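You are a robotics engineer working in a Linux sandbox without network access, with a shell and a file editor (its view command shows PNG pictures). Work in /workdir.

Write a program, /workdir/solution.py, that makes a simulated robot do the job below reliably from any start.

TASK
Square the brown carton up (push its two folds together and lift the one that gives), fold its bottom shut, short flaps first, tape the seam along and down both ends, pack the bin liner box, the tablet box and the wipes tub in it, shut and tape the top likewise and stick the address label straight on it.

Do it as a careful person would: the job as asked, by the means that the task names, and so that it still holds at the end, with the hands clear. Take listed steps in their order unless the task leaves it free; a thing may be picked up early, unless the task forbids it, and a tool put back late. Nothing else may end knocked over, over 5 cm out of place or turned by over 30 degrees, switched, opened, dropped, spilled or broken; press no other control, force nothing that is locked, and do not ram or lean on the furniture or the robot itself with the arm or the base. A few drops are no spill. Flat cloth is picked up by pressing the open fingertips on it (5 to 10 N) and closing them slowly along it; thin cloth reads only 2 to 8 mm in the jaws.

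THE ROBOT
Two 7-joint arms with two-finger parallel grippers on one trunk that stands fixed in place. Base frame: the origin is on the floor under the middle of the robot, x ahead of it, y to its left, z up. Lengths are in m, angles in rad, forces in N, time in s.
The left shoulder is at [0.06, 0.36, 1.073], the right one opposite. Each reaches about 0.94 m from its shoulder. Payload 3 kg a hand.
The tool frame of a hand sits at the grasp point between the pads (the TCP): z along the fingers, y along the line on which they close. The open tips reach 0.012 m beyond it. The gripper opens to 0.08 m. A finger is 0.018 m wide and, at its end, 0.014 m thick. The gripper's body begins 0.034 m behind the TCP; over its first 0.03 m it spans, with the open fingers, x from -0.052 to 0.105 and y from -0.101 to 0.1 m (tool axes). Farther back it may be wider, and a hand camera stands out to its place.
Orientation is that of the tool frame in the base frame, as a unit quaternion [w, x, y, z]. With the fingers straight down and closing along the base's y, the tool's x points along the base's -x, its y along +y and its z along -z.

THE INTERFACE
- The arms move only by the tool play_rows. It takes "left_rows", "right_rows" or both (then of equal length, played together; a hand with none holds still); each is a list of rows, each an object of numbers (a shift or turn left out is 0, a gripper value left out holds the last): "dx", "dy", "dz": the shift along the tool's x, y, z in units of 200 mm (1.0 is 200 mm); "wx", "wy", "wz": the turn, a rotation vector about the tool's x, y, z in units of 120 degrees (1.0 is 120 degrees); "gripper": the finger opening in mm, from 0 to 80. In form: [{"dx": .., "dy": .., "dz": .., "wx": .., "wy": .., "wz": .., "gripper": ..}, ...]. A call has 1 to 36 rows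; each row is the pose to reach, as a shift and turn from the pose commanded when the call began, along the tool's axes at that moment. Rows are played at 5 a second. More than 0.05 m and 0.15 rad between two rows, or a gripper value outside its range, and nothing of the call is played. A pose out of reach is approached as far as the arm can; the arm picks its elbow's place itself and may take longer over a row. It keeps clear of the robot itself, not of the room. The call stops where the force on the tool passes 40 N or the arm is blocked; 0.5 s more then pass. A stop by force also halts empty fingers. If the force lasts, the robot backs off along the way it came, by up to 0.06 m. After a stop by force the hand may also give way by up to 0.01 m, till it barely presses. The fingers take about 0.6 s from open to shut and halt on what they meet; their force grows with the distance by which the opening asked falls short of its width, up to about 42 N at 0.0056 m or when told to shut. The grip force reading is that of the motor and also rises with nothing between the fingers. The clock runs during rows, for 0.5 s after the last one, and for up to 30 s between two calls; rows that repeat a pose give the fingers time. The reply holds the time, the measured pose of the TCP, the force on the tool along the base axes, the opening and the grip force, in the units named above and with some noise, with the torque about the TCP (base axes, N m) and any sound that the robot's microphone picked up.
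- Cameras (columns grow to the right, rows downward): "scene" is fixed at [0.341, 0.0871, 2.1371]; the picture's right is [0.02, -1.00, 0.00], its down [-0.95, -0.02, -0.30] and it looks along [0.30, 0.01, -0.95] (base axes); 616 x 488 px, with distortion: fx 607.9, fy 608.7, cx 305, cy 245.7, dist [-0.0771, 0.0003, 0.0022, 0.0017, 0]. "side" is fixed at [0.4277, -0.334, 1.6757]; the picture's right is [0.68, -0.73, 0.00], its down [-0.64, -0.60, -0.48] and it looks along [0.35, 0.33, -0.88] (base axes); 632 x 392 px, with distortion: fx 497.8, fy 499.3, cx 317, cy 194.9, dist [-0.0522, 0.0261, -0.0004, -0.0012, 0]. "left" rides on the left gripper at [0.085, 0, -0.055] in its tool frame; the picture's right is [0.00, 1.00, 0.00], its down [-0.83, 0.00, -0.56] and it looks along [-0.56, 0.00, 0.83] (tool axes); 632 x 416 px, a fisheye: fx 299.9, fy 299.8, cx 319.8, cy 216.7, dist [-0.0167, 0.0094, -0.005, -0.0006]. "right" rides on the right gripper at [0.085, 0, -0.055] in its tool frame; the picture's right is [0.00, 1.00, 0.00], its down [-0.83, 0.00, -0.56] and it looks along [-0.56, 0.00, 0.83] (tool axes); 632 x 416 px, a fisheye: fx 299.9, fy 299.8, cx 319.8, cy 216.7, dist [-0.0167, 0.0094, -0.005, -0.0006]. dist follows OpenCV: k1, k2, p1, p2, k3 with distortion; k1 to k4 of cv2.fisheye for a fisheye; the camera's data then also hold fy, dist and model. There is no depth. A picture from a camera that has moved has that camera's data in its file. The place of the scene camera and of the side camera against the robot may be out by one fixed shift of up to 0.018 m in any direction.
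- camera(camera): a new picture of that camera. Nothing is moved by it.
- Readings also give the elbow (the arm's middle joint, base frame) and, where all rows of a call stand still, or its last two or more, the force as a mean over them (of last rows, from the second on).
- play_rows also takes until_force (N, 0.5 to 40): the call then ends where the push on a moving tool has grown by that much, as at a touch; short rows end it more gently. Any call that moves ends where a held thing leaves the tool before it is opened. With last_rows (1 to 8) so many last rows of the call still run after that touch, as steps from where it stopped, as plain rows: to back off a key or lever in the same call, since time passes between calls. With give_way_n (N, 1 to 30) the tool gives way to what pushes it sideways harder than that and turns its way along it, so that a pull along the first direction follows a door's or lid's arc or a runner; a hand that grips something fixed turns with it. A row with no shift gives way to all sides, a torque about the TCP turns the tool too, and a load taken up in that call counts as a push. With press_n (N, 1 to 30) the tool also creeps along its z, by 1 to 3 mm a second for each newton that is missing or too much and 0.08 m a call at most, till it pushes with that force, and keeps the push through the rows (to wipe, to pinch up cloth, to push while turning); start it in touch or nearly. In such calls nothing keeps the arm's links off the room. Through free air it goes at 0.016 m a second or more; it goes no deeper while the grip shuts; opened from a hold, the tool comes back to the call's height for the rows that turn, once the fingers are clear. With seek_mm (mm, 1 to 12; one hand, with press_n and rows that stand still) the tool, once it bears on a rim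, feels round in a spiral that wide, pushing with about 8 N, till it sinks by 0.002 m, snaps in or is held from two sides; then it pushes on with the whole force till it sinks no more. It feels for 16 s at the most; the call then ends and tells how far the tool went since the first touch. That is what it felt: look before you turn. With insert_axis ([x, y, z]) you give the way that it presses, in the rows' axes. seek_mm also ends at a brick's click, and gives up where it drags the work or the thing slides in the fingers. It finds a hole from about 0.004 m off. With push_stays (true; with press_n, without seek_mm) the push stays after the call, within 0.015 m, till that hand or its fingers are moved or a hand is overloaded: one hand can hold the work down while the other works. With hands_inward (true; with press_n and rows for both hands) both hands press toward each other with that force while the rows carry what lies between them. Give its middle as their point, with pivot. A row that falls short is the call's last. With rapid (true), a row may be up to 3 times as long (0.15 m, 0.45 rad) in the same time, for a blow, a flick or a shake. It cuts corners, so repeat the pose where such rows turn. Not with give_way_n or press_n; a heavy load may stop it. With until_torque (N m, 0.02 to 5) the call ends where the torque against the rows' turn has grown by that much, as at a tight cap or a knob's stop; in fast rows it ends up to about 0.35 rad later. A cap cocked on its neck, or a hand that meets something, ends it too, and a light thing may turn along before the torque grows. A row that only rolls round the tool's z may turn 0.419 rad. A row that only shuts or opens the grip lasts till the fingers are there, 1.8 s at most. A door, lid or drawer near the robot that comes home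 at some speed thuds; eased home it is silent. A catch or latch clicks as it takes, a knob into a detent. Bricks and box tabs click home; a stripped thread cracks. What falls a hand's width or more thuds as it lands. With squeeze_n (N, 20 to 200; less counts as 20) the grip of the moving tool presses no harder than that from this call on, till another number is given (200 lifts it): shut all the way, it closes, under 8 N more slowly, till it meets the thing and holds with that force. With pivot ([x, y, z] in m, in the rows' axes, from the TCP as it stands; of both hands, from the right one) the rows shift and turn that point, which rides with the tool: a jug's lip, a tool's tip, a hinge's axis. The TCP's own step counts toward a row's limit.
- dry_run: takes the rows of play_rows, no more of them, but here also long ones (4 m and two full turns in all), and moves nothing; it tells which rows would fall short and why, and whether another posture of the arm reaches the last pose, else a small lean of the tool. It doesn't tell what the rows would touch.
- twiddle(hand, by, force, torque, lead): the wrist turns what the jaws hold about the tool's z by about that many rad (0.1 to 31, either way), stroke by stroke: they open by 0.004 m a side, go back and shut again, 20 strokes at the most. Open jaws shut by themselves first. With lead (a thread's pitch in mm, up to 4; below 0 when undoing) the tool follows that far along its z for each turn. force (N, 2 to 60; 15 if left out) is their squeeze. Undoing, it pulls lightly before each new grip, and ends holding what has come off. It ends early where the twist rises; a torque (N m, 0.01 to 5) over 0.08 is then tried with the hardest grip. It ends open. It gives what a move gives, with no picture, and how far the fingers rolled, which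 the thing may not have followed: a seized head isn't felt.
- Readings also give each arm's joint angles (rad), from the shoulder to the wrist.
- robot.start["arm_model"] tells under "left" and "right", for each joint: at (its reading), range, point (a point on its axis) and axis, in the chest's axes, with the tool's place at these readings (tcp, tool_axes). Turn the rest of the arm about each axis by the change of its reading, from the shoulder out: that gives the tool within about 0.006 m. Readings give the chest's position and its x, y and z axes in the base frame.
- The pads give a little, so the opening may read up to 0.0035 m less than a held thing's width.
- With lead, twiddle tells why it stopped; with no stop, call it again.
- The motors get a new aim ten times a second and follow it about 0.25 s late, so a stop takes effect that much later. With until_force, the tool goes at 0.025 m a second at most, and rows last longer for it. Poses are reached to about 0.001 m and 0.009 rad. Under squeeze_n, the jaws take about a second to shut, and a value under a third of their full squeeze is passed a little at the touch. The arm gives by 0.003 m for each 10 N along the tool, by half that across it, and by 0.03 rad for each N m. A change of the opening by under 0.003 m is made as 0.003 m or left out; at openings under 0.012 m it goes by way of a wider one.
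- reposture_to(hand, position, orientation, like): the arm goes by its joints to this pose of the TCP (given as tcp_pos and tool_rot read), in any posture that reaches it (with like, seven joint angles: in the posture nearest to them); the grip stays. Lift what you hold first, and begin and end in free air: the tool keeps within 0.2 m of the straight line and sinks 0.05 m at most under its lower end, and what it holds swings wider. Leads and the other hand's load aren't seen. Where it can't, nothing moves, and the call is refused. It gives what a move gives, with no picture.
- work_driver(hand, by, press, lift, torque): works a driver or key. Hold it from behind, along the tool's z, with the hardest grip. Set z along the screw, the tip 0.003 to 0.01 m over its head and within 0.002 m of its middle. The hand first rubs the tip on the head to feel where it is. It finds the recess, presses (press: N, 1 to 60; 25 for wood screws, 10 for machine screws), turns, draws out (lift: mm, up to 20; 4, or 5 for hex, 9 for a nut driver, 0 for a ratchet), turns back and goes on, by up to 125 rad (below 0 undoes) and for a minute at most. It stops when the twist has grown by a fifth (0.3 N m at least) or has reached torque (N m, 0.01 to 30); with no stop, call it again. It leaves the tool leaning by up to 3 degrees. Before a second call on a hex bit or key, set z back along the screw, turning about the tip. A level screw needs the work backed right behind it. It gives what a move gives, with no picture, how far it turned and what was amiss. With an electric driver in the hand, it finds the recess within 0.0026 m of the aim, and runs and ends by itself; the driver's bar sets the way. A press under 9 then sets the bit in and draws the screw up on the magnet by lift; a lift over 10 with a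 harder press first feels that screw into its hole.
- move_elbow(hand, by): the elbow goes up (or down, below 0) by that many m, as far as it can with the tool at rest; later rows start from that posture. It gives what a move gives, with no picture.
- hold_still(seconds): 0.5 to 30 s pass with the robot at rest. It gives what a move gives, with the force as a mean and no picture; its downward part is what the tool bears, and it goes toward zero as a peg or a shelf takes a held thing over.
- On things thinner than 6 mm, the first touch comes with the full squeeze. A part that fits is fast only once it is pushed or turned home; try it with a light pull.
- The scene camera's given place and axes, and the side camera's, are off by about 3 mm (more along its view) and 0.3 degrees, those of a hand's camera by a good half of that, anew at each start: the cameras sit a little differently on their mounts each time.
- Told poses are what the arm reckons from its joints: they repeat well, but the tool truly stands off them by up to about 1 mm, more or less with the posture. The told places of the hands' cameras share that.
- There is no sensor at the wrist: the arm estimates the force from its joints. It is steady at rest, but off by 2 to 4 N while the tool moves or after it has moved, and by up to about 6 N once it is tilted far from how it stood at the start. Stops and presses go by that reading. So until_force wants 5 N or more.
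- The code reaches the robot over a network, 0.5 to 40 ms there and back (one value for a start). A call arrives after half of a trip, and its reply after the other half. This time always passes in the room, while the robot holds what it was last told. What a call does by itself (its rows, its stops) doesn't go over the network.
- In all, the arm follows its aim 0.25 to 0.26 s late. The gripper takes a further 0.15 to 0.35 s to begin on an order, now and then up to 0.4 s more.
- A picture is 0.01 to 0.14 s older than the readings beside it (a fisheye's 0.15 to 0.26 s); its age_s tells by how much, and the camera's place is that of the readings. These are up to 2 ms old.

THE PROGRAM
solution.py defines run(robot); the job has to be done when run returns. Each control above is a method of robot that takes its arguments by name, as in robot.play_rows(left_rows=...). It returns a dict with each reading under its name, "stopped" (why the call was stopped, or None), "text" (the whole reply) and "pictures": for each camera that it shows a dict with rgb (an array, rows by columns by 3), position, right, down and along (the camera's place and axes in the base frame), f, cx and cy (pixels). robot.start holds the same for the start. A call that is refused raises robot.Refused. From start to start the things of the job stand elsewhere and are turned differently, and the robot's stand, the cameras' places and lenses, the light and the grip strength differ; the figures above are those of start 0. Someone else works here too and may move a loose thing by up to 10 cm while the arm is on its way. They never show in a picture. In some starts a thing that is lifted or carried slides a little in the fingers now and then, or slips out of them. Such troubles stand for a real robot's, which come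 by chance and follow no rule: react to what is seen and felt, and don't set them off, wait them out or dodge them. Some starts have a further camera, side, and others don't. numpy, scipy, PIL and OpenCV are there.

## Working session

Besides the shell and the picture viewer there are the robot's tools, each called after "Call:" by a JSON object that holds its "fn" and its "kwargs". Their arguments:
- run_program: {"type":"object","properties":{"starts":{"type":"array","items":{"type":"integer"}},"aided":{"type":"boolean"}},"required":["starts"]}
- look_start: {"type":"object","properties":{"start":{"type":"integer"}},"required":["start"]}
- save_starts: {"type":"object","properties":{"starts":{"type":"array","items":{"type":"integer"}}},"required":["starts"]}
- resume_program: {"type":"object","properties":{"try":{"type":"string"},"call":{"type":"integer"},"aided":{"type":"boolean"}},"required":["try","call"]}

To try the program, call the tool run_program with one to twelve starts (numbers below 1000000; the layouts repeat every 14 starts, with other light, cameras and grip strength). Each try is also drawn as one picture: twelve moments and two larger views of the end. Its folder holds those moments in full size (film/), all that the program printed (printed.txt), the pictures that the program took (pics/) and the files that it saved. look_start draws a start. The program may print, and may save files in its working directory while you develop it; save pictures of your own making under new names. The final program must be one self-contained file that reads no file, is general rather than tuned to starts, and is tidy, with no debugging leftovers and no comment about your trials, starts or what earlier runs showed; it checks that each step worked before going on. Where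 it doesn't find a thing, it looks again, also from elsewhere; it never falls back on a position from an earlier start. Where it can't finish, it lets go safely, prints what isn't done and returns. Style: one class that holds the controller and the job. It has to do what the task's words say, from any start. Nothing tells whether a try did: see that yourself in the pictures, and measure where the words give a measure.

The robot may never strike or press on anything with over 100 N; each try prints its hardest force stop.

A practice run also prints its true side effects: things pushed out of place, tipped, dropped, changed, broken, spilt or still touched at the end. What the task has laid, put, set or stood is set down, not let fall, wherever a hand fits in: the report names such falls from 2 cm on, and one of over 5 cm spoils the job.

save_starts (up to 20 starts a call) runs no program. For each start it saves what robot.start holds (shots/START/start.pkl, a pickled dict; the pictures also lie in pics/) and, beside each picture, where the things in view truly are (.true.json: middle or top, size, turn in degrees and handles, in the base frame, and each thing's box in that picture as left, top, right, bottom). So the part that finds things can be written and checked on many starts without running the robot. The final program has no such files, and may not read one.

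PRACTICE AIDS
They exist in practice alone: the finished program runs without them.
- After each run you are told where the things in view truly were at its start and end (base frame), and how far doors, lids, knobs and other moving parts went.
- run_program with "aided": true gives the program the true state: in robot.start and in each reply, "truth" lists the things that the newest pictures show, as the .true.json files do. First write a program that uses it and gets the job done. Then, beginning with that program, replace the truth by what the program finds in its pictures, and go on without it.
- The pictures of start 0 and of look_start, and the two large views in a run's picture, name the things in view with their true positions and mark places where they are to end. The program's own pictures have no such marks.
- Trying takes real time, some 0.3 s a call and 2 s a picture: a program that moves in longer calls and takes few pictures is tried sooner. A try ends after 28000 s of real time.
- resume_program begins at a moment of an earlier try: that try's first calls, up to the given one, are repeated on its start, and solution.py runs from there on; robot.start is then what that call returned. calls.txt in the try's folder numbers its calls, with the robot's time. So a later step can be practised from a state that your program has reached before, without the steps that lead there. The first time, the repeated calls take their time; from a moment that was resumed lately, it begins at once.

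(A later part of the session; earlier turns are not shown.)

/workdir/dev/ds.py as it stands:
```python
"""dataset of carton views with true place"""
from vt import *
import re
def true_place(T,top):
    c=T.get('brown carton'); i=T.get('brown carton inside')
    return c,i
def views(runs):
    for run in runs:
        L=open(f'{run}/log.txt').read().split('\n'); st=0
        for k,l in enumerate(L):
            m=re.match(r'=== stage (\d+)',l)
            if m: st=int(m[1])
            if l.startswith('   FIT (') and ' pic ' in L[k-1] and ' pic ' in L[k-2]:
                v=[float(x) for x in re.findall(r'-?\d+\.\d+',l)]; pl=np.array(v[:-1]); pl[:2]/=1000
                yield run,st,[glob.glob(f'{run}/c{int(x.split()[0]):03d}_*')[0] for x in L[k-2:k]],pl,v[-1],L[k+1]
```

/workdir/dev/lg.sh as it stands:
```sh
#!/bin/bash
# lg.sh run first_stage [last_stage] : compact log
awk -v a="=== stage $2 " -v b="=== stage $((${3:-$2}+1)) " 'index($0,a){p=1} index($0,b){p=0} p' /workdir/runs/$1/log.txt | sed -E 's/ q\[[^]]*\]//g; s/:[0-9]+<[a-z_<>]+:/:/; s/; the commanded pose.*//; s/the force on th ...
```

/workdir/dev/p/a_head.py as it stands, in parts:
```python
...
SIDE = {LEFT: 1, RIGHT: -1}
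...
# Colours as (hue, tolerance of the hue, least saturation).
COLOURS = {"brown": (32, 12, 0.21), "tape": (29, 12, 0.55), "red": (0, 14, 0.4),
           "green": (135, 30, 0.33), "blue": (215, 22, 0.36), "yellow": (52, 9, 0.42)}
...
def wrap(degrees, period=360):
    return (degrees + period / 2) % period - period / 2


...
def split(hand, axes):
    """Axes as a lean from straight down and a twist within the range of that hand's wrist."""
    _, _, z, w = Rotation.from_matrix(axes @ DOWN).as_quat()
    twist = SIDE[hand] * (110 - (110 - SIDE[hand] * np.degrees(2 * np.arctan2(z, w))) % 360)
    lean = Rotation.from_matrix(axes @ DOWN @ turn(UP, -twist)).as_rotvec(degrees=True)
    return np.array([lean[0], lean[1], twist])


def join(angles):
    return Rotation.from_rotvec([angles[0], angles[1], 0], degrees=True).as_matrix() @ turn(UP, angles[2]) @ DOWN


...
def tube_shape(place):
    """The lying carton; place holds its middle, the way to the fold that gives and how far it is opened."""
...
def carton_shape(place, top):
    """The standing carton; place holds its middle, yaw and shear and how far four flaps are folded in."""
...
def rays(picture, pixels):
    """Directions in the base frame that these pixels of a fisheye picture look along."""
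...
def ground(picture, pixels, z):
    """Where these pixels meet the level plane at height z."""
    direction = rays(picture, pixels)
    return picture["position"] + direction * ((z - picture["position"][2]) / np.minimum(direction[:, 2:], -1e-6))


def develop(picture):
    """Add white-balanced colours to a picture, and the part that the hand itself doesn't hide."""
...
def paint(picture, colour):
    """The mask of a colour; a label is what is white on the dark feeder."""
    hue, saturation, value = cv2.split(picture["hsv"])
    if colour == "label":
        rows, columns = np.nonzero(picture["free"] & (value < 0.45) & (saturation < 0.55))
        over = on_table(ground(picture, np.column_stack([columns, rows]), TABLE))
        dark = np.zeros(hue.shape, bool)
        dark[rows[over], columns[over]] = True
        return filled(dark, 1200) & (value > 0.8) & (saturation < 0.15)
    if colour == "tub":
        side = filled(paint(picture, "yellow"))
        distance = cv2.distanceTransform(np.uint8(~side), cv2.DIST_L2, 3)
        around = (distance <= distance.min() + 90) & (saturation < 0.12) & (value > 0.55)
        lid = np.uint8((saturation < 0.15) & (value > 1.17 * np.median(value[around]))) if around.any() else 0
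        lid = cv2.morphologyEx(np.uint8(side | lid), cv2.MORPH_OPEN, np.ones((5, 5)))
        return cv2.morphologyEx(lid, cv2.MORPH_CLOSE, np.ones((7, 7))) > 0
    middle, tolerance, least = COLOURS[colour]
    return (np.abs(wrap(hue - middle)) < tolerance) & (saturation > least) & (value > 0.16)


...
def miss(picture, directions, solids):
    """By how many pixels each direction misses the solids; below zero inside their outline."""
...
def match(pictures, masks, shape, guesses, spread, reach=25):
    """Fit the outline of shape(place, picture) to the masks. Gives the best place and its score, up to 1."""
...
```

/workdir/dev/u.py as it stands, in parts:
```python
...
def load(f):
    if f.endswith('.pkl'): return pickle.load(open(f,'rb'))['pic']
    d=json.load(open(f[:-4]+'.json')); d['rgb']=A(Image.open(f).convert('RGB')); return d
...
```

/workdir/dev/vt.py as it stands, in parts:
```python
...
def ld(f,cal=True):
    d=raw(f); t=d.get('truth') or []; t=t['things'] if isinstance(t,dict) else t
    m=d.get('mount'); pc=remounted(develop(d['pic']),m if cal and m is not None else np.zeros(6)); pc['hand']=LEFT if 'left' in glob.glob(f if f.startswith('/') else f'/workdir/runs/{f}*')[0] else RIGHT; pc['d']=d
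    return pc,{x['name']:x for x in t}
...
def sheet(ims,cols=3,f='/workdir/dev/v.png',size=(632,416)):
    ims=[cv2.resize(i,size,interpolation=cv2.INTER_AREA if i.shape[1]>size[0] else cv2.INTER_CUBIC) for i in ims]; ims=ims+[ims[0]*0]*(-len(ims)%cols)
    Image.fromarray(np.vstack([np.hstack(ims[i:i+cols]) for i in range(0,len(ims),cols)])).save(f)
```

```bash
cd /workdir/dev; ls ../shots | tr '\n' ' '; cat > a.py <<'E'
from ds import *
for d in sorted(glob.glob('/workdir/shots/*'),key=lambda x:int(x.split('/')[-1])):
    st=pickle.load(open(d+'/start.pkl','rb')); o=d.split('/')[-1]
    for h in SIDE:
        pc=develop(st['pictures'][h]); H,S,V=cv2.split(pc['hsv'])
        g=np.argwhere(pc['free'])[::3,::-1]; P=ground(pc,g,0.76); h_,s,v=pc['hsv'][g[:,1],g[:,0]].T
        ok=np.abs(wrap(h_-32))<12
        c=ok&(s>.15)&(P[:,0]>.58)&(P[:,0]<.84)&(np.abs(P[:,1]+.05)<.2)&(s<.6)
        f=ok&(P[:,0]<.5)&(v>.16)
        o+=f' |{h[0]} '+(f'card s{np.median(s[c]):.2f} v{np.median(v[c]):.2f} h{np.median(h_[c]):.0f}' if c.sum()>300 else '-'*20)+(f' floor s{np.percentile(s[f],90):.2f} v{np.median(v[f]):.2f} n{f.sum()}' if f.sum()>100 else '')
    print(o)
for run,st,fs,pl,sc,tr in views(sorted(glob.glob('/workdir/runs/046*'))):
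    if st==0:
        o=run[-8:]
        for f in fs:
            pc,T=ld(f); g=np.argwhere(pc['free'])[::9,::-1]; m=miss(pc,rays(pc,g),tube_shape(pl)); o+=f' {np.median(pc["hsv"][g[:,1],g[:,0]][m<-5],0).round(2)}'
        print(o)
E
python3 a.py
```

```text
0 1 10 11 12 13 2 3 4 5 6 7 8 9 0 |l card s0.41 v1.02 h33 floor s0.22 v0.41 n11457 |r card s0.40 v1.00 h33 floor s0.21 v0.42 n23913
1 |l card s0.39 v1.21 h33 floor s0.22 v0.42 n15539 |r card s0.39 v1.07 h33
2 |l card s0.40 v1.11 h33 floor s0.20 v0.36 n5398 |r card s0.41 v1.03 h33 floor s0.17 v0.38 n4584
3 |l card s0.39 v1.18 h33 floor s0.21 v0.35 n5924 |r card s0.40 v1.13 h33 floor s0.21 v0.39 n2514
4 |l card s0.39 v1.08 h34 floor s0.24 v0.42 n16664 |r card s0.40 v1.01 h34 floor s0.26 v0.42 n15656
5 |l card s0.40 v1.21 h33 floor s0.21 v0.37 n8183 |r card s0.41 v1.13 h33
6 |l card s0.41 v1.06 h33 floor s0.23 v0.43 n12215 |r card s0.42 v1.01 h34 floor s0.24 v0.41 n18666
7 |l card s0.38 v1.25 h33 floor s0.19 v0.41 n13626 |r card s0.40 v1.11 h33 floor s0.13 v0.47 n108
8 |l card s0.41 v1.04 h33 floor s0.20 v0.39 n19494 |r card s0.43 v0.95 h33 floor s0.19 v0.39 n19128
9 |l card s0.40 v1.09 h34 floor s0.24 v0.40 n7743 |r card s0.40 v1.00 h33 floor s0.22 v0.40 n13712
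10 |l card s0.39 v1.13 h33 floor s0.19 v0.42 n15544 |r card s0.41 v1.02 h33 floor s0.20 v0.40 n13890
11 |l card s0.41 v1.03 h33 floor s0.18 v0.37 n6340 |r card s0.42 v0.99 h33 floor s0.18 v0.40 n21403
12 |l card s0.39 v1.21 h33 floor s0.20 v0.41 n21156 |r card s0.39 v1.09 h33 floor s0.18 v0.43 n11892
13 |l card s0.38 v1.27 h33 floor s0.22 v0.42 n12496 |r card s0.39 v1.08 h34 floor s0.22 v0.38 n8677
_start28 [33.54  0.39  1.11] [33.67  0.4   1.15]
_start30 [33.32  0.39  1.11] [33.86  0.39  1.1 ]
_start31 [34.03  0.38  1.05] [33.72  0.39  1.09]
_start33 [33.69  0.4   1.13] [34.13  0.4   1.1 ]
_start35 [33.22  0.38  1.11] [33.51  0.38  1.13]
_start41 [33.64  0.38  1.07] [33.58  0.39  1.11]
```

```bash
cd /workdir; grep "run_roller:105[0-4]" runs/047_start28/log.txt | sed -E 's/ F\[.*q/ q/' | cut -c1-120; grep -n "^def " dev/kin.py; python3 - <<'E'
import pickle
st=pickle.load(open('/workdir/shots/0/start.pkl','rb'))
print([j['range'] for j in st['arm_model']['right']['joints']] if 'joints' in st['arm_model']['right'] else st['arm_model']['right'].keys())
E
dev/lg.sh 047_start28 14 | grep -v travel | sed -E 's/ T\[[^]]*\]//g' | cut -c1-120 | head -32
```

```text
7:def rod(a,t):
42:def reach(h,p,R,n=8):
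dict_keys(['at', 'range', 'point', 'axis', 'slides', 'tcp', 'tool_axes'])
=== stage 14 sticking the label on after call 297
   SPOT address label True [0.8756 0.3115 0.1519] sc 0.92 err [0.6 1.5] 0.2 z0.825 tilt 0
301 t744 stick_label:1077  |l [822 312 842] F[-1.1 0.2 1.1] w29.6 g0
302 t745 jaws:1078  |l [822 311 846] F[-4.2 1.5 6.4] w1.5 g24
303 t749 stick_label:1079  |l [823 311 942] F[-3.0 2.3 0.6] w0.2 g24
306 t753 wait:1084 hold_still |l [628 -24 952] F[-1.3 2.2 1.2] w0.2 g24 |r [781 -106 953] F[0.7 2.0 1.1] w80.0 g0
308 t758 stick_label:1087  |l [614 -25 894] F[-0.8 1.5 1.4] w0.2 g24
309 t758 jaws:1088  |l [614 -25 894] F[-1.5 1.2 1.5] w14.3 g0
310 t761 stick_label:1089  |l [584 -26 914] F[-1.6 0.4 0.9] w14.3 g0
   FIT ('[653.5 -61.4]', '[2.2 2.4 90.0 90.0 90.0 90.0]') sc 0.81
   TRUE front [0.661, -0.138, 0.802] yaw -178.0 tilt 90 inside [0.658, -0.061, 0.758] bB=90.0 fB=90.0 lB=89.7 bT=90.3 fT
315 t773 stick_label:1094  |l [697 -23 868] F[-5.4 2.8 12.3] w30.4 g0
316 t774 stick_label:1095  |l [697 -22 878] F[-0.5 0.0 0.9] w30.2 g0
317 t776 stick_label:1094  |l [667 -23 868] F[-4.8 3.2 11.8] w30.8 g1
318 t776 stick_label:1095  |l [666 -24 877] F[-0.6 -0.4 0.4] w30.2 g0
319 t778 stick_label:1094  |l [636 -25 868] F[-4.9 3.1 12.5] w30.8 g2
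320 t779 stick_label:1095  |l [636 -25 877] F[-0.4 0.4 0.1] w30.2 g0
321 t780 stick_label:1094  |l [607 -27 868] F[-5.5 2.9 12.9] w30.6 g1
322 t781 stick_label:1095  |l [607 -26 878] F[-1.9 -0.1 0.8] w30.2 g0
   FIT ('[654.1 -61.8]', '[2.4 2.3 90.0 90.0 90.0 90.0]') sc 0.81
   TRUE front [0.661, -0.138, 0.802] yaw -178.0 tilt 90 inside [0.658, -0.062, 0.758] bB=90.0 fB=90.0 bT=90.2 fT=90.2 lT
END 325 785.8
```

```bash
cd /workdir; grep -E "^(127|128|129|278|279|280) " runs/047_start28/log.txt | sed -E 's/ F\[.*q/ q/' | cut -c1-120; sed -n 1,60p dev/kin.py; cat > dev/a.py <<'E'
from vt import *
import re
ims=[]
for s in sys.argv[1:]:
    log=open(f'/workdir/runs/{s}/log.txt').read().split('=== stage 10')[1]
    for n in re.findall(r'^(\d+) pic \w+ (?:pack:|stick_label:10(?:8|6[5-9]))',log,re.M)+re.findall(r'^(\d+) pic \w+ pictures_from|^(\d+) pic \w+ stick',log,re.M)[:0]+re.findall(r'^(\d+) pic',log,re.M)[-4:]:
        pc,T=ld(f'{s}/c{int(n):03d}'); ims.append(pc['rgb'])
sheet(ims,3)
E
cd dev; python3 a.py 047_start28
```

```text
127 t336 run_roller:1011<tape:1050  |r [425 -51 1068] q[0.6 -0.2 -0.2 2.7 1.8 1.3 -0.4]
128 t340 run_roller:1011<tape:1052  |r [405 -50 1002] q[0.6 -0.0 -0.3 2.7 1.9 1.4 -0.5]
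129 t342 run_roller:1011<tape:1053  |r [438 -51 1027] q[0.6 -0.0 -0.3 2.6 1.9 1.4 -0.2]
278 t694 run_roller:1011<tape:1050  |r [426 -70 991] q[0.5 0.1 -0.3 2.6 1.8 1.5 -0.5]
279 t697 run_roller:1011<tape:1052  |r [407 -71 933] q[0.6 0.2 -0.3 2.6 1.8 1.6 -0.7]
280 t699 run_roller:1011<tape:1053  |r [440 -70 958] q[0.6 0.2 -0.4 2.6 1.8 1.5 -0.3]
import numpy as np, pickle
from scipy.spatial.transform import Rotation as Rot
from scipy.optimize import least_squares
import sys; sys.path.insert(0,'/workdir/dev')
from lib import *
ST=pickle.load(open('/workdir/shots/0/start.pkl','rb'))
def rod(a,t):
    K=np.array([[0,-a[2],a[1]],[a[2],0,-a[0]],[-a[1],a[0],0]]); return np.eye(3)+np.sin(t)*K+(1-np.cos(t))*K@K
class Arm:
    def __init__(s,h,st=ST):
        m=st['arm_model'][h]; s.at=A(m['at']); s.rng=A(m['range']); s.pt=A(m['point'])+A(st['chest position']); s.ax=A([unit(a) for a in m['axis']])
        s.tcp=A(m['tcp'])+A(st['chest position']); s.R=A(m['tool_axes']).T
    def fk(s,q,full=False):
        R=np.eye(3); t=np.zeros(3); P=[];X=[]
        for i in range(7):
            p=R@s.pt[i]+t; a=R@s.ax[i]; P.append(p); X.append(a)
            Q=rod(a,q[i]-s.at[i]); R=Q@R; t=Q@(t-p)+p
        if full: return R@s.tcp+t,R@s.R,A(P),A(X)
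        return R@s.tcp+t,R@s.R
    def ik(s,p,R,q0,it=60,margin=0.05):
        q=A(q0,float).copy(); lo=s.rng[:,0]+margin; hi=s.rng[:,1]-margin
        for _ in range(it):
            tp,tR,P,X=s.fk(q,True)
            e=np.r_[p-tp,0.3*rvec(R@tR.T)]
            if np.linalg.norm(e)<2e-4: break
            J=np.vstack([np.cross(X,tp-P).T,0.3*X.T])
            for k in range(3):
                dq=J.T@np.linalg.solve(J@J.T+1e-4*np.eye(6),e)
                bad=((q<=lo)&(dq<0))|((q>=hi)&(dq>0))
                if not bad.any(): break
                J[:,bad]=0
            q=np.clip(q+dq*min(1,0.25/np.abs(dq).max()),lo,hi)
        return q,np.linalg.norm(e)
    def all(s,p,R,n=30,seed=0):
        rg=np.random.default_rng(seed); out=[]
        for i in range(n):
            q0=s.at.copy()+rg.normal(0,0.8,7) if i else s.at
            q,e=s.ik(p,R,np.clip(q0,s.rng[:,0]+.1,s.rng[:,1]-.1))
            if e<1e-3: out.append(q)
        return out
ARM={h:Arm(h) for h in (L,R_)}
def reach(h,p,R,n=8):
    a=ARM[h]; sols=a.all(A(p,float),R,n)
    if not sols: return None
    return max(sols,key=lambda q:np.minimum(q-a.rng[:,0],a.rng[:,1]-q).min()-0.1*np.abs(q-a.at).sum())
if __name__=='__main__':
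    print(ARM[R_].fk([0.483, 0.272, 0.089, 1.988, -0.372, 0.614, 0.84]))
    for x in (0.5,0.6,0.7,0.8,0.85,0.9):
        for z in (0.76,0.85,0.95):
            print(x,z,[ reach(R_,[x,y,z],DOWN,3) is not None for y in (-0.4,-0.2,0,0.2,0.3)])
```

View /workdir/dev/v.png

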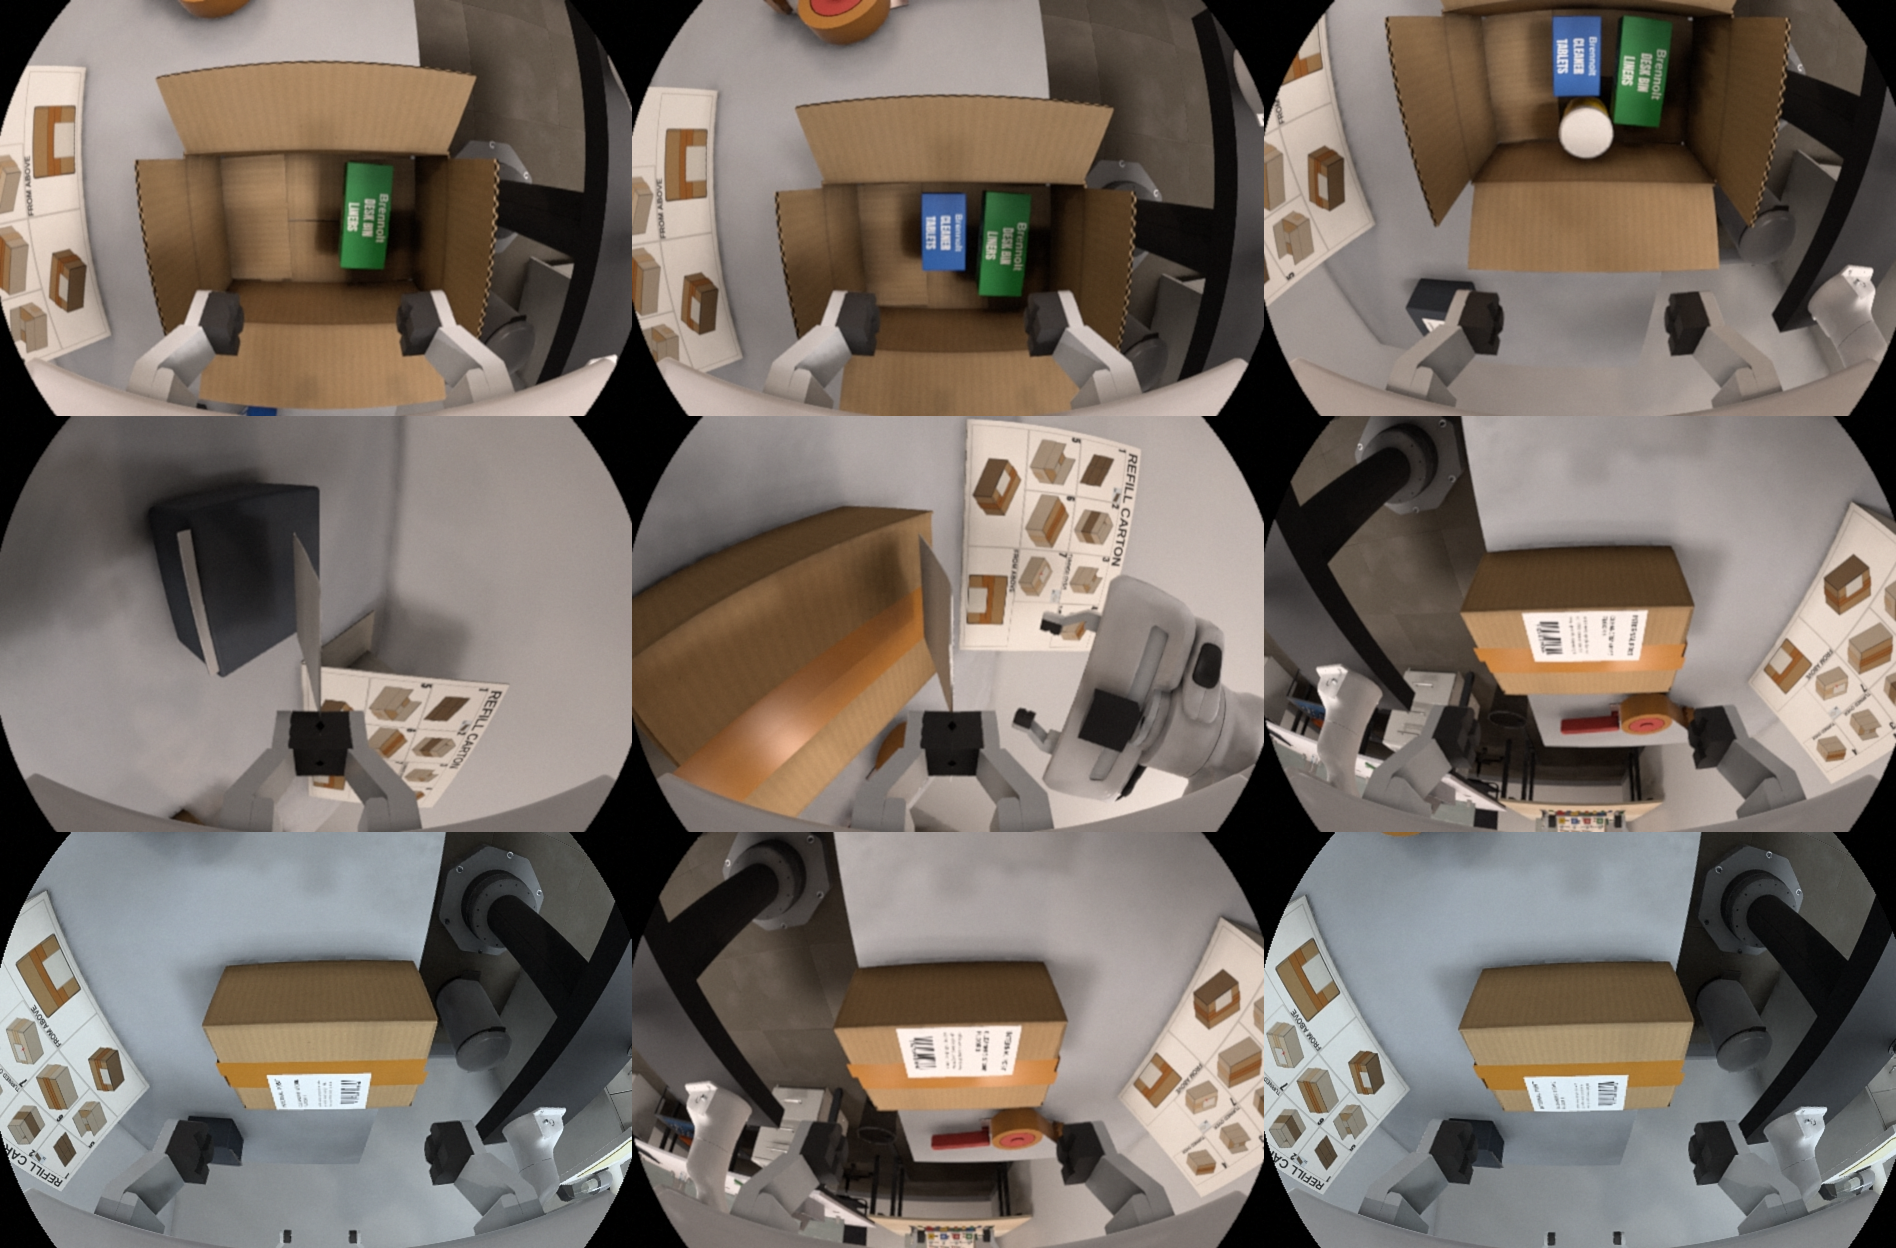

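```bash
cd /workdir/dev; python3 - <<'E'
p='/workdir/dev/p/a_head.py'; s=open(p).read()
s=s.replace('''    middle, tolerance, least = COLOURS[colour]
''','''    middle, tolerance, least = COLOURS[colour]
    least += 0.28 * np.maximum(0.9 - value, 0) * (colour == "brown")
''')
s=s.replace('''"tape": (29, 12, 0.55), ''','')
open(p,'w').write(s)
E
cat > a.py <<'E'
from ds import *
exp={3:(0,0),4:(-42,0),5:(-40,60),6:(52,88),7:(90,90),8:(0,0),9:(-42,0),10:(-42,0),11:(-40,60),12:(52,88),13:(90,90),14:(90,90)}
for run,st,fs,pl,sc,tr in views(sorted(glob.glob('/workdir/runs/047*'))+['/workdir/runs/046_start41']):
    if st<3: continue
    P=[ld(f) for f in fs]; pcs=[p for p,_ in P]; T={**P[0][1],**P[1][1]}; top=pcs[0]['d']['top']; g=pcs[0]['d']['carton'].astype(float)
    a,b=exp[st]; g[4:]=a,a,b,b
    t=time.time(); r,s2=match(pcs,[paint(p,'brown') for p in pcs],lambda place,_:carton_shape(place,top),[g],np.array((0.05,0.05,20,3)+(8 if a<90 else .1,)*2+(8 if b<80 else .1,)*2))
    i=T.get('brown carton inside'); e=(r[:2]-i['top'][:2])*1000 if i else np.zeros(2)
    k='B' if top>.9 else 'T'
    print(run[-11:],st,f'sc {sc:.2f}->{s2:.2f} err',e.round(1),round(wrap(r[2]-i['yaw'],180),1) if i else '',r[3:].round(0),' '.join(re.findall(rf'\w{k}=\S+|bW=\S+',tr)))
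E
python3 a.py
```

```text
047_start28 3 sc 0.81->0.94 err [-0.5 -1.4] -0.4 [-2. -0.  1. -4. -1.] bW=91.2
047_start28 3 sc 0.91->0.97 err [7.5 0.2] 0.4 [-6. -1. -3.  0. -0.] bW=95.7
047_start28 4 sc 0.88->0.95 err [4.8 0.6] 0.0 [ -3. -42. -40.  -0.   1.] bB=-42.9 fB=-42.5 bW=93.8
047_start28 5 sc 0.86->0.91 err [ 2.2 -0.1] -0.4 [ -2. -42. -42.  60.  60.] bB=-42.8 fB=-42.4 lB=63.2 rB=64.3 bW=92.1
047_start28 6 sc 0.85->0.92 err [ 2.4 -0.1] -0.6 [-2. 53. 52. 88. 88.] bB=52.9 fB=51.8 lB=88.7 rB=88.7 bW=92.4
047_start28 7 sc 0.81->0.84 err [3.3 1.6] 0.0 [-3. 90. 90. 90. 90.] bB=90.3 fB=90.2 lB=90.0 rB=90.0 bW=92.5
047_start28 8 sc 0.93->0.97 err [-3.5 -0.1] 0.5 [ 3. -1. -3.  0.  1.] fT=1.1 bW=92.5
047_start28 9 sc 0.86->0.94 err [-3.5  0.6] 0.2 [  2. -42. -41.   1.   1.] bT=-42.6 fT=-43.0 bW=92.5
047_start28 10 sc 0.87->0.93 err [-3.4  0.4] -0.0 [  2. -42. -41.  -1.   0.] bT=-42.6 fT=-42.9 lT=-1.1 bW=92.5
047_start28 11 sc 0.87->0.92 err [-3.9  0.9] -0.9 [  2. -41. -41.  60.  60.] bT=-42.6 fT=-42.8 lT=62.5 rT=65.2 bW=92.5
047_start28 12 sc 0.85->0.88 err [-3.1 -0.6] 0.2 [ 2. 53. 52. 88. 88.] bT=53.0 fT=52.2 lT=88.7 rT=88.8 bW=92.5
047_start28 13 sc 0.88->0.89 err [-3.7  0.1] 0.7 [ 2. 90. 90. 90. 90.] bT=90.3 fT=90.3 lT=90.0 rT=90.0 bW=92.5
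047_start28 14 sc 0.81->0.85 err [-3.9 -1. ] 0.7 [ 2. 90. 90. 90. 90.] bT=90.3 fT=90.3 lT=90.0 rT=90.0 bW=92.5
047_start28 14 sc 0.81->0.83 err [-3.4 -0.4] 0.7 [ 2. 90. 90. 90. 90.] bT=90.2 fT=90.2 lT=89.9 rT=89.9 bW=92.5
047_start30 3 sc 0.86->0.96 err [-1.4 -2.4] -0.2 [-0. -0.  1. -4. -2.] bW=90.2
047_start30 3 sc 0.90->0.93 err [ 6.9 -2.2] -0.2 [-6. -1. -3.  0. -0.] bW=96.0
047_start30 4 sc 0.90->0.93 err [ 2.5 -1.5] -0.2 [ -4. -42. -43.  -1.   1.] bB=-42.7 fB=-42.5 bW=94.0
047_start30 5 sc 0.88->0.92 err [ 0.6 -1.1] -0.4 [ -2. -42. -42.  60.  60.] bB=-42.6 fB=-42.4 lB=63.7 rB=63.6 bW=91.8
047_start30 6 sc 0.87->0.82 err [ 0.  -1.1] -0.9 [-2. 53. 52. 88. 88.] bB=52.8 fB=51.6 lB=88.5 rB=88.5 bW=91.9
047_start30 7 sc 0.86->0.88 err [ 0.4 -2.5] -0.2 [-2. 90. 90. 90. 90.] bB=90.3 fB=90.3 lB=90.0 rB=90.0 bW=92.0
047_start30 8 sc 0.94->0.97 err [-4.3 -1.9] -0.7 [ 2. -1. -3.  1.  1.] lT=1.2 bW=91.9
047_start30 9 sc 0.92->0.96 err [-4.7 -0.7] 0.0 [  2. -42. -43.   1.   1.] bT=-42.8 fT=-42.7 lT=1.2 bW=91.9
047_start31 3 sc 0.84->0.96 err [0.  0.6] -0.0 [-0.  0.  1.  1.  1.] bW=90.8
047_start31 3 sc 0.86->0.95 err [-5.8 -0. ] 0.0 [-5.  2.  4.  0.  1.] bW=94.9
047_start31 4 sc 0.88->0.93 err [-5.8  0.2] 0.1 [ -5. -45. -43.  -0.   1.] bB=-42.6 fB=-42.4 bW=94.4
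047_start31 5 sc 0.83->0.90 err [-2.4  0.1] 0.3 [ -2. -44. -42.  60.  60.] bB=-42.5 fB=-42.2 lB=64.4 rB=63.2 bW=92.0
047_start31 6 sc 0.68->0.91 err [-2.2 -0.6] 0.4 [-4. 54. 56. 88. 88.] bB=52.3 fB=52.9 lB=88.7 rB=88.7 bW=92.3
047_start31 6 sc 0.70->0.63 err [-2.  -0.6] 0.6 [-2. 52. 29. 88. 88.] bB=52.3 fB=52.9 lB=88.7 rB=88.7 bW=92.3
046_start41 3 sc 0.90->0.96 err [-0.6 -0.3] 0.1 [ 0. -0.  1. -4.  0.] bW=90.5
046_start41 3 sc 0.93->0.95 err [ 8.2 -0.1] 0.3 [-6. -0. -2. -0.  0.] bW=96.2
046_start41 4 sc 0.93->0.94 err [ 5.2 -0.1] 0.7 [ -4. -42. -42.  -1.   1.] bB=-42.7 fB=-42.3 bW=94.3
046_start41 5 sc 0.91->0.92 err [1.  0.2] 0.1 [ -2. -42. -42.  60.  60.] bB=-42.6 fB=-42.2 lB=62.9 rB=64.0 bW=91.6
046_start41 6 sc 0.87->0.92 err [ 2.2 -0.6] -0.1 [-3. 53. 53. 88. 88.] bB=52.9 fB=52.2 lB=88.7 rB=88.7 bW=92.4
046_start41 7 sc 0.67->0.85 err [ 3.1 -0.4] -0.4 [-3. 90. 90. 90. 90.] bB=90.3 fB=90.3 lB=90.0 rB=90.0 bW=92.5
046_start41 7 sc 0.92->0.88 err [3.3 1.6] -0.2 [-2. 90. 90. 90. 90.] bB=90.3 fB=90.3 lB=90.0 rB=90.0 bW=92.5
```

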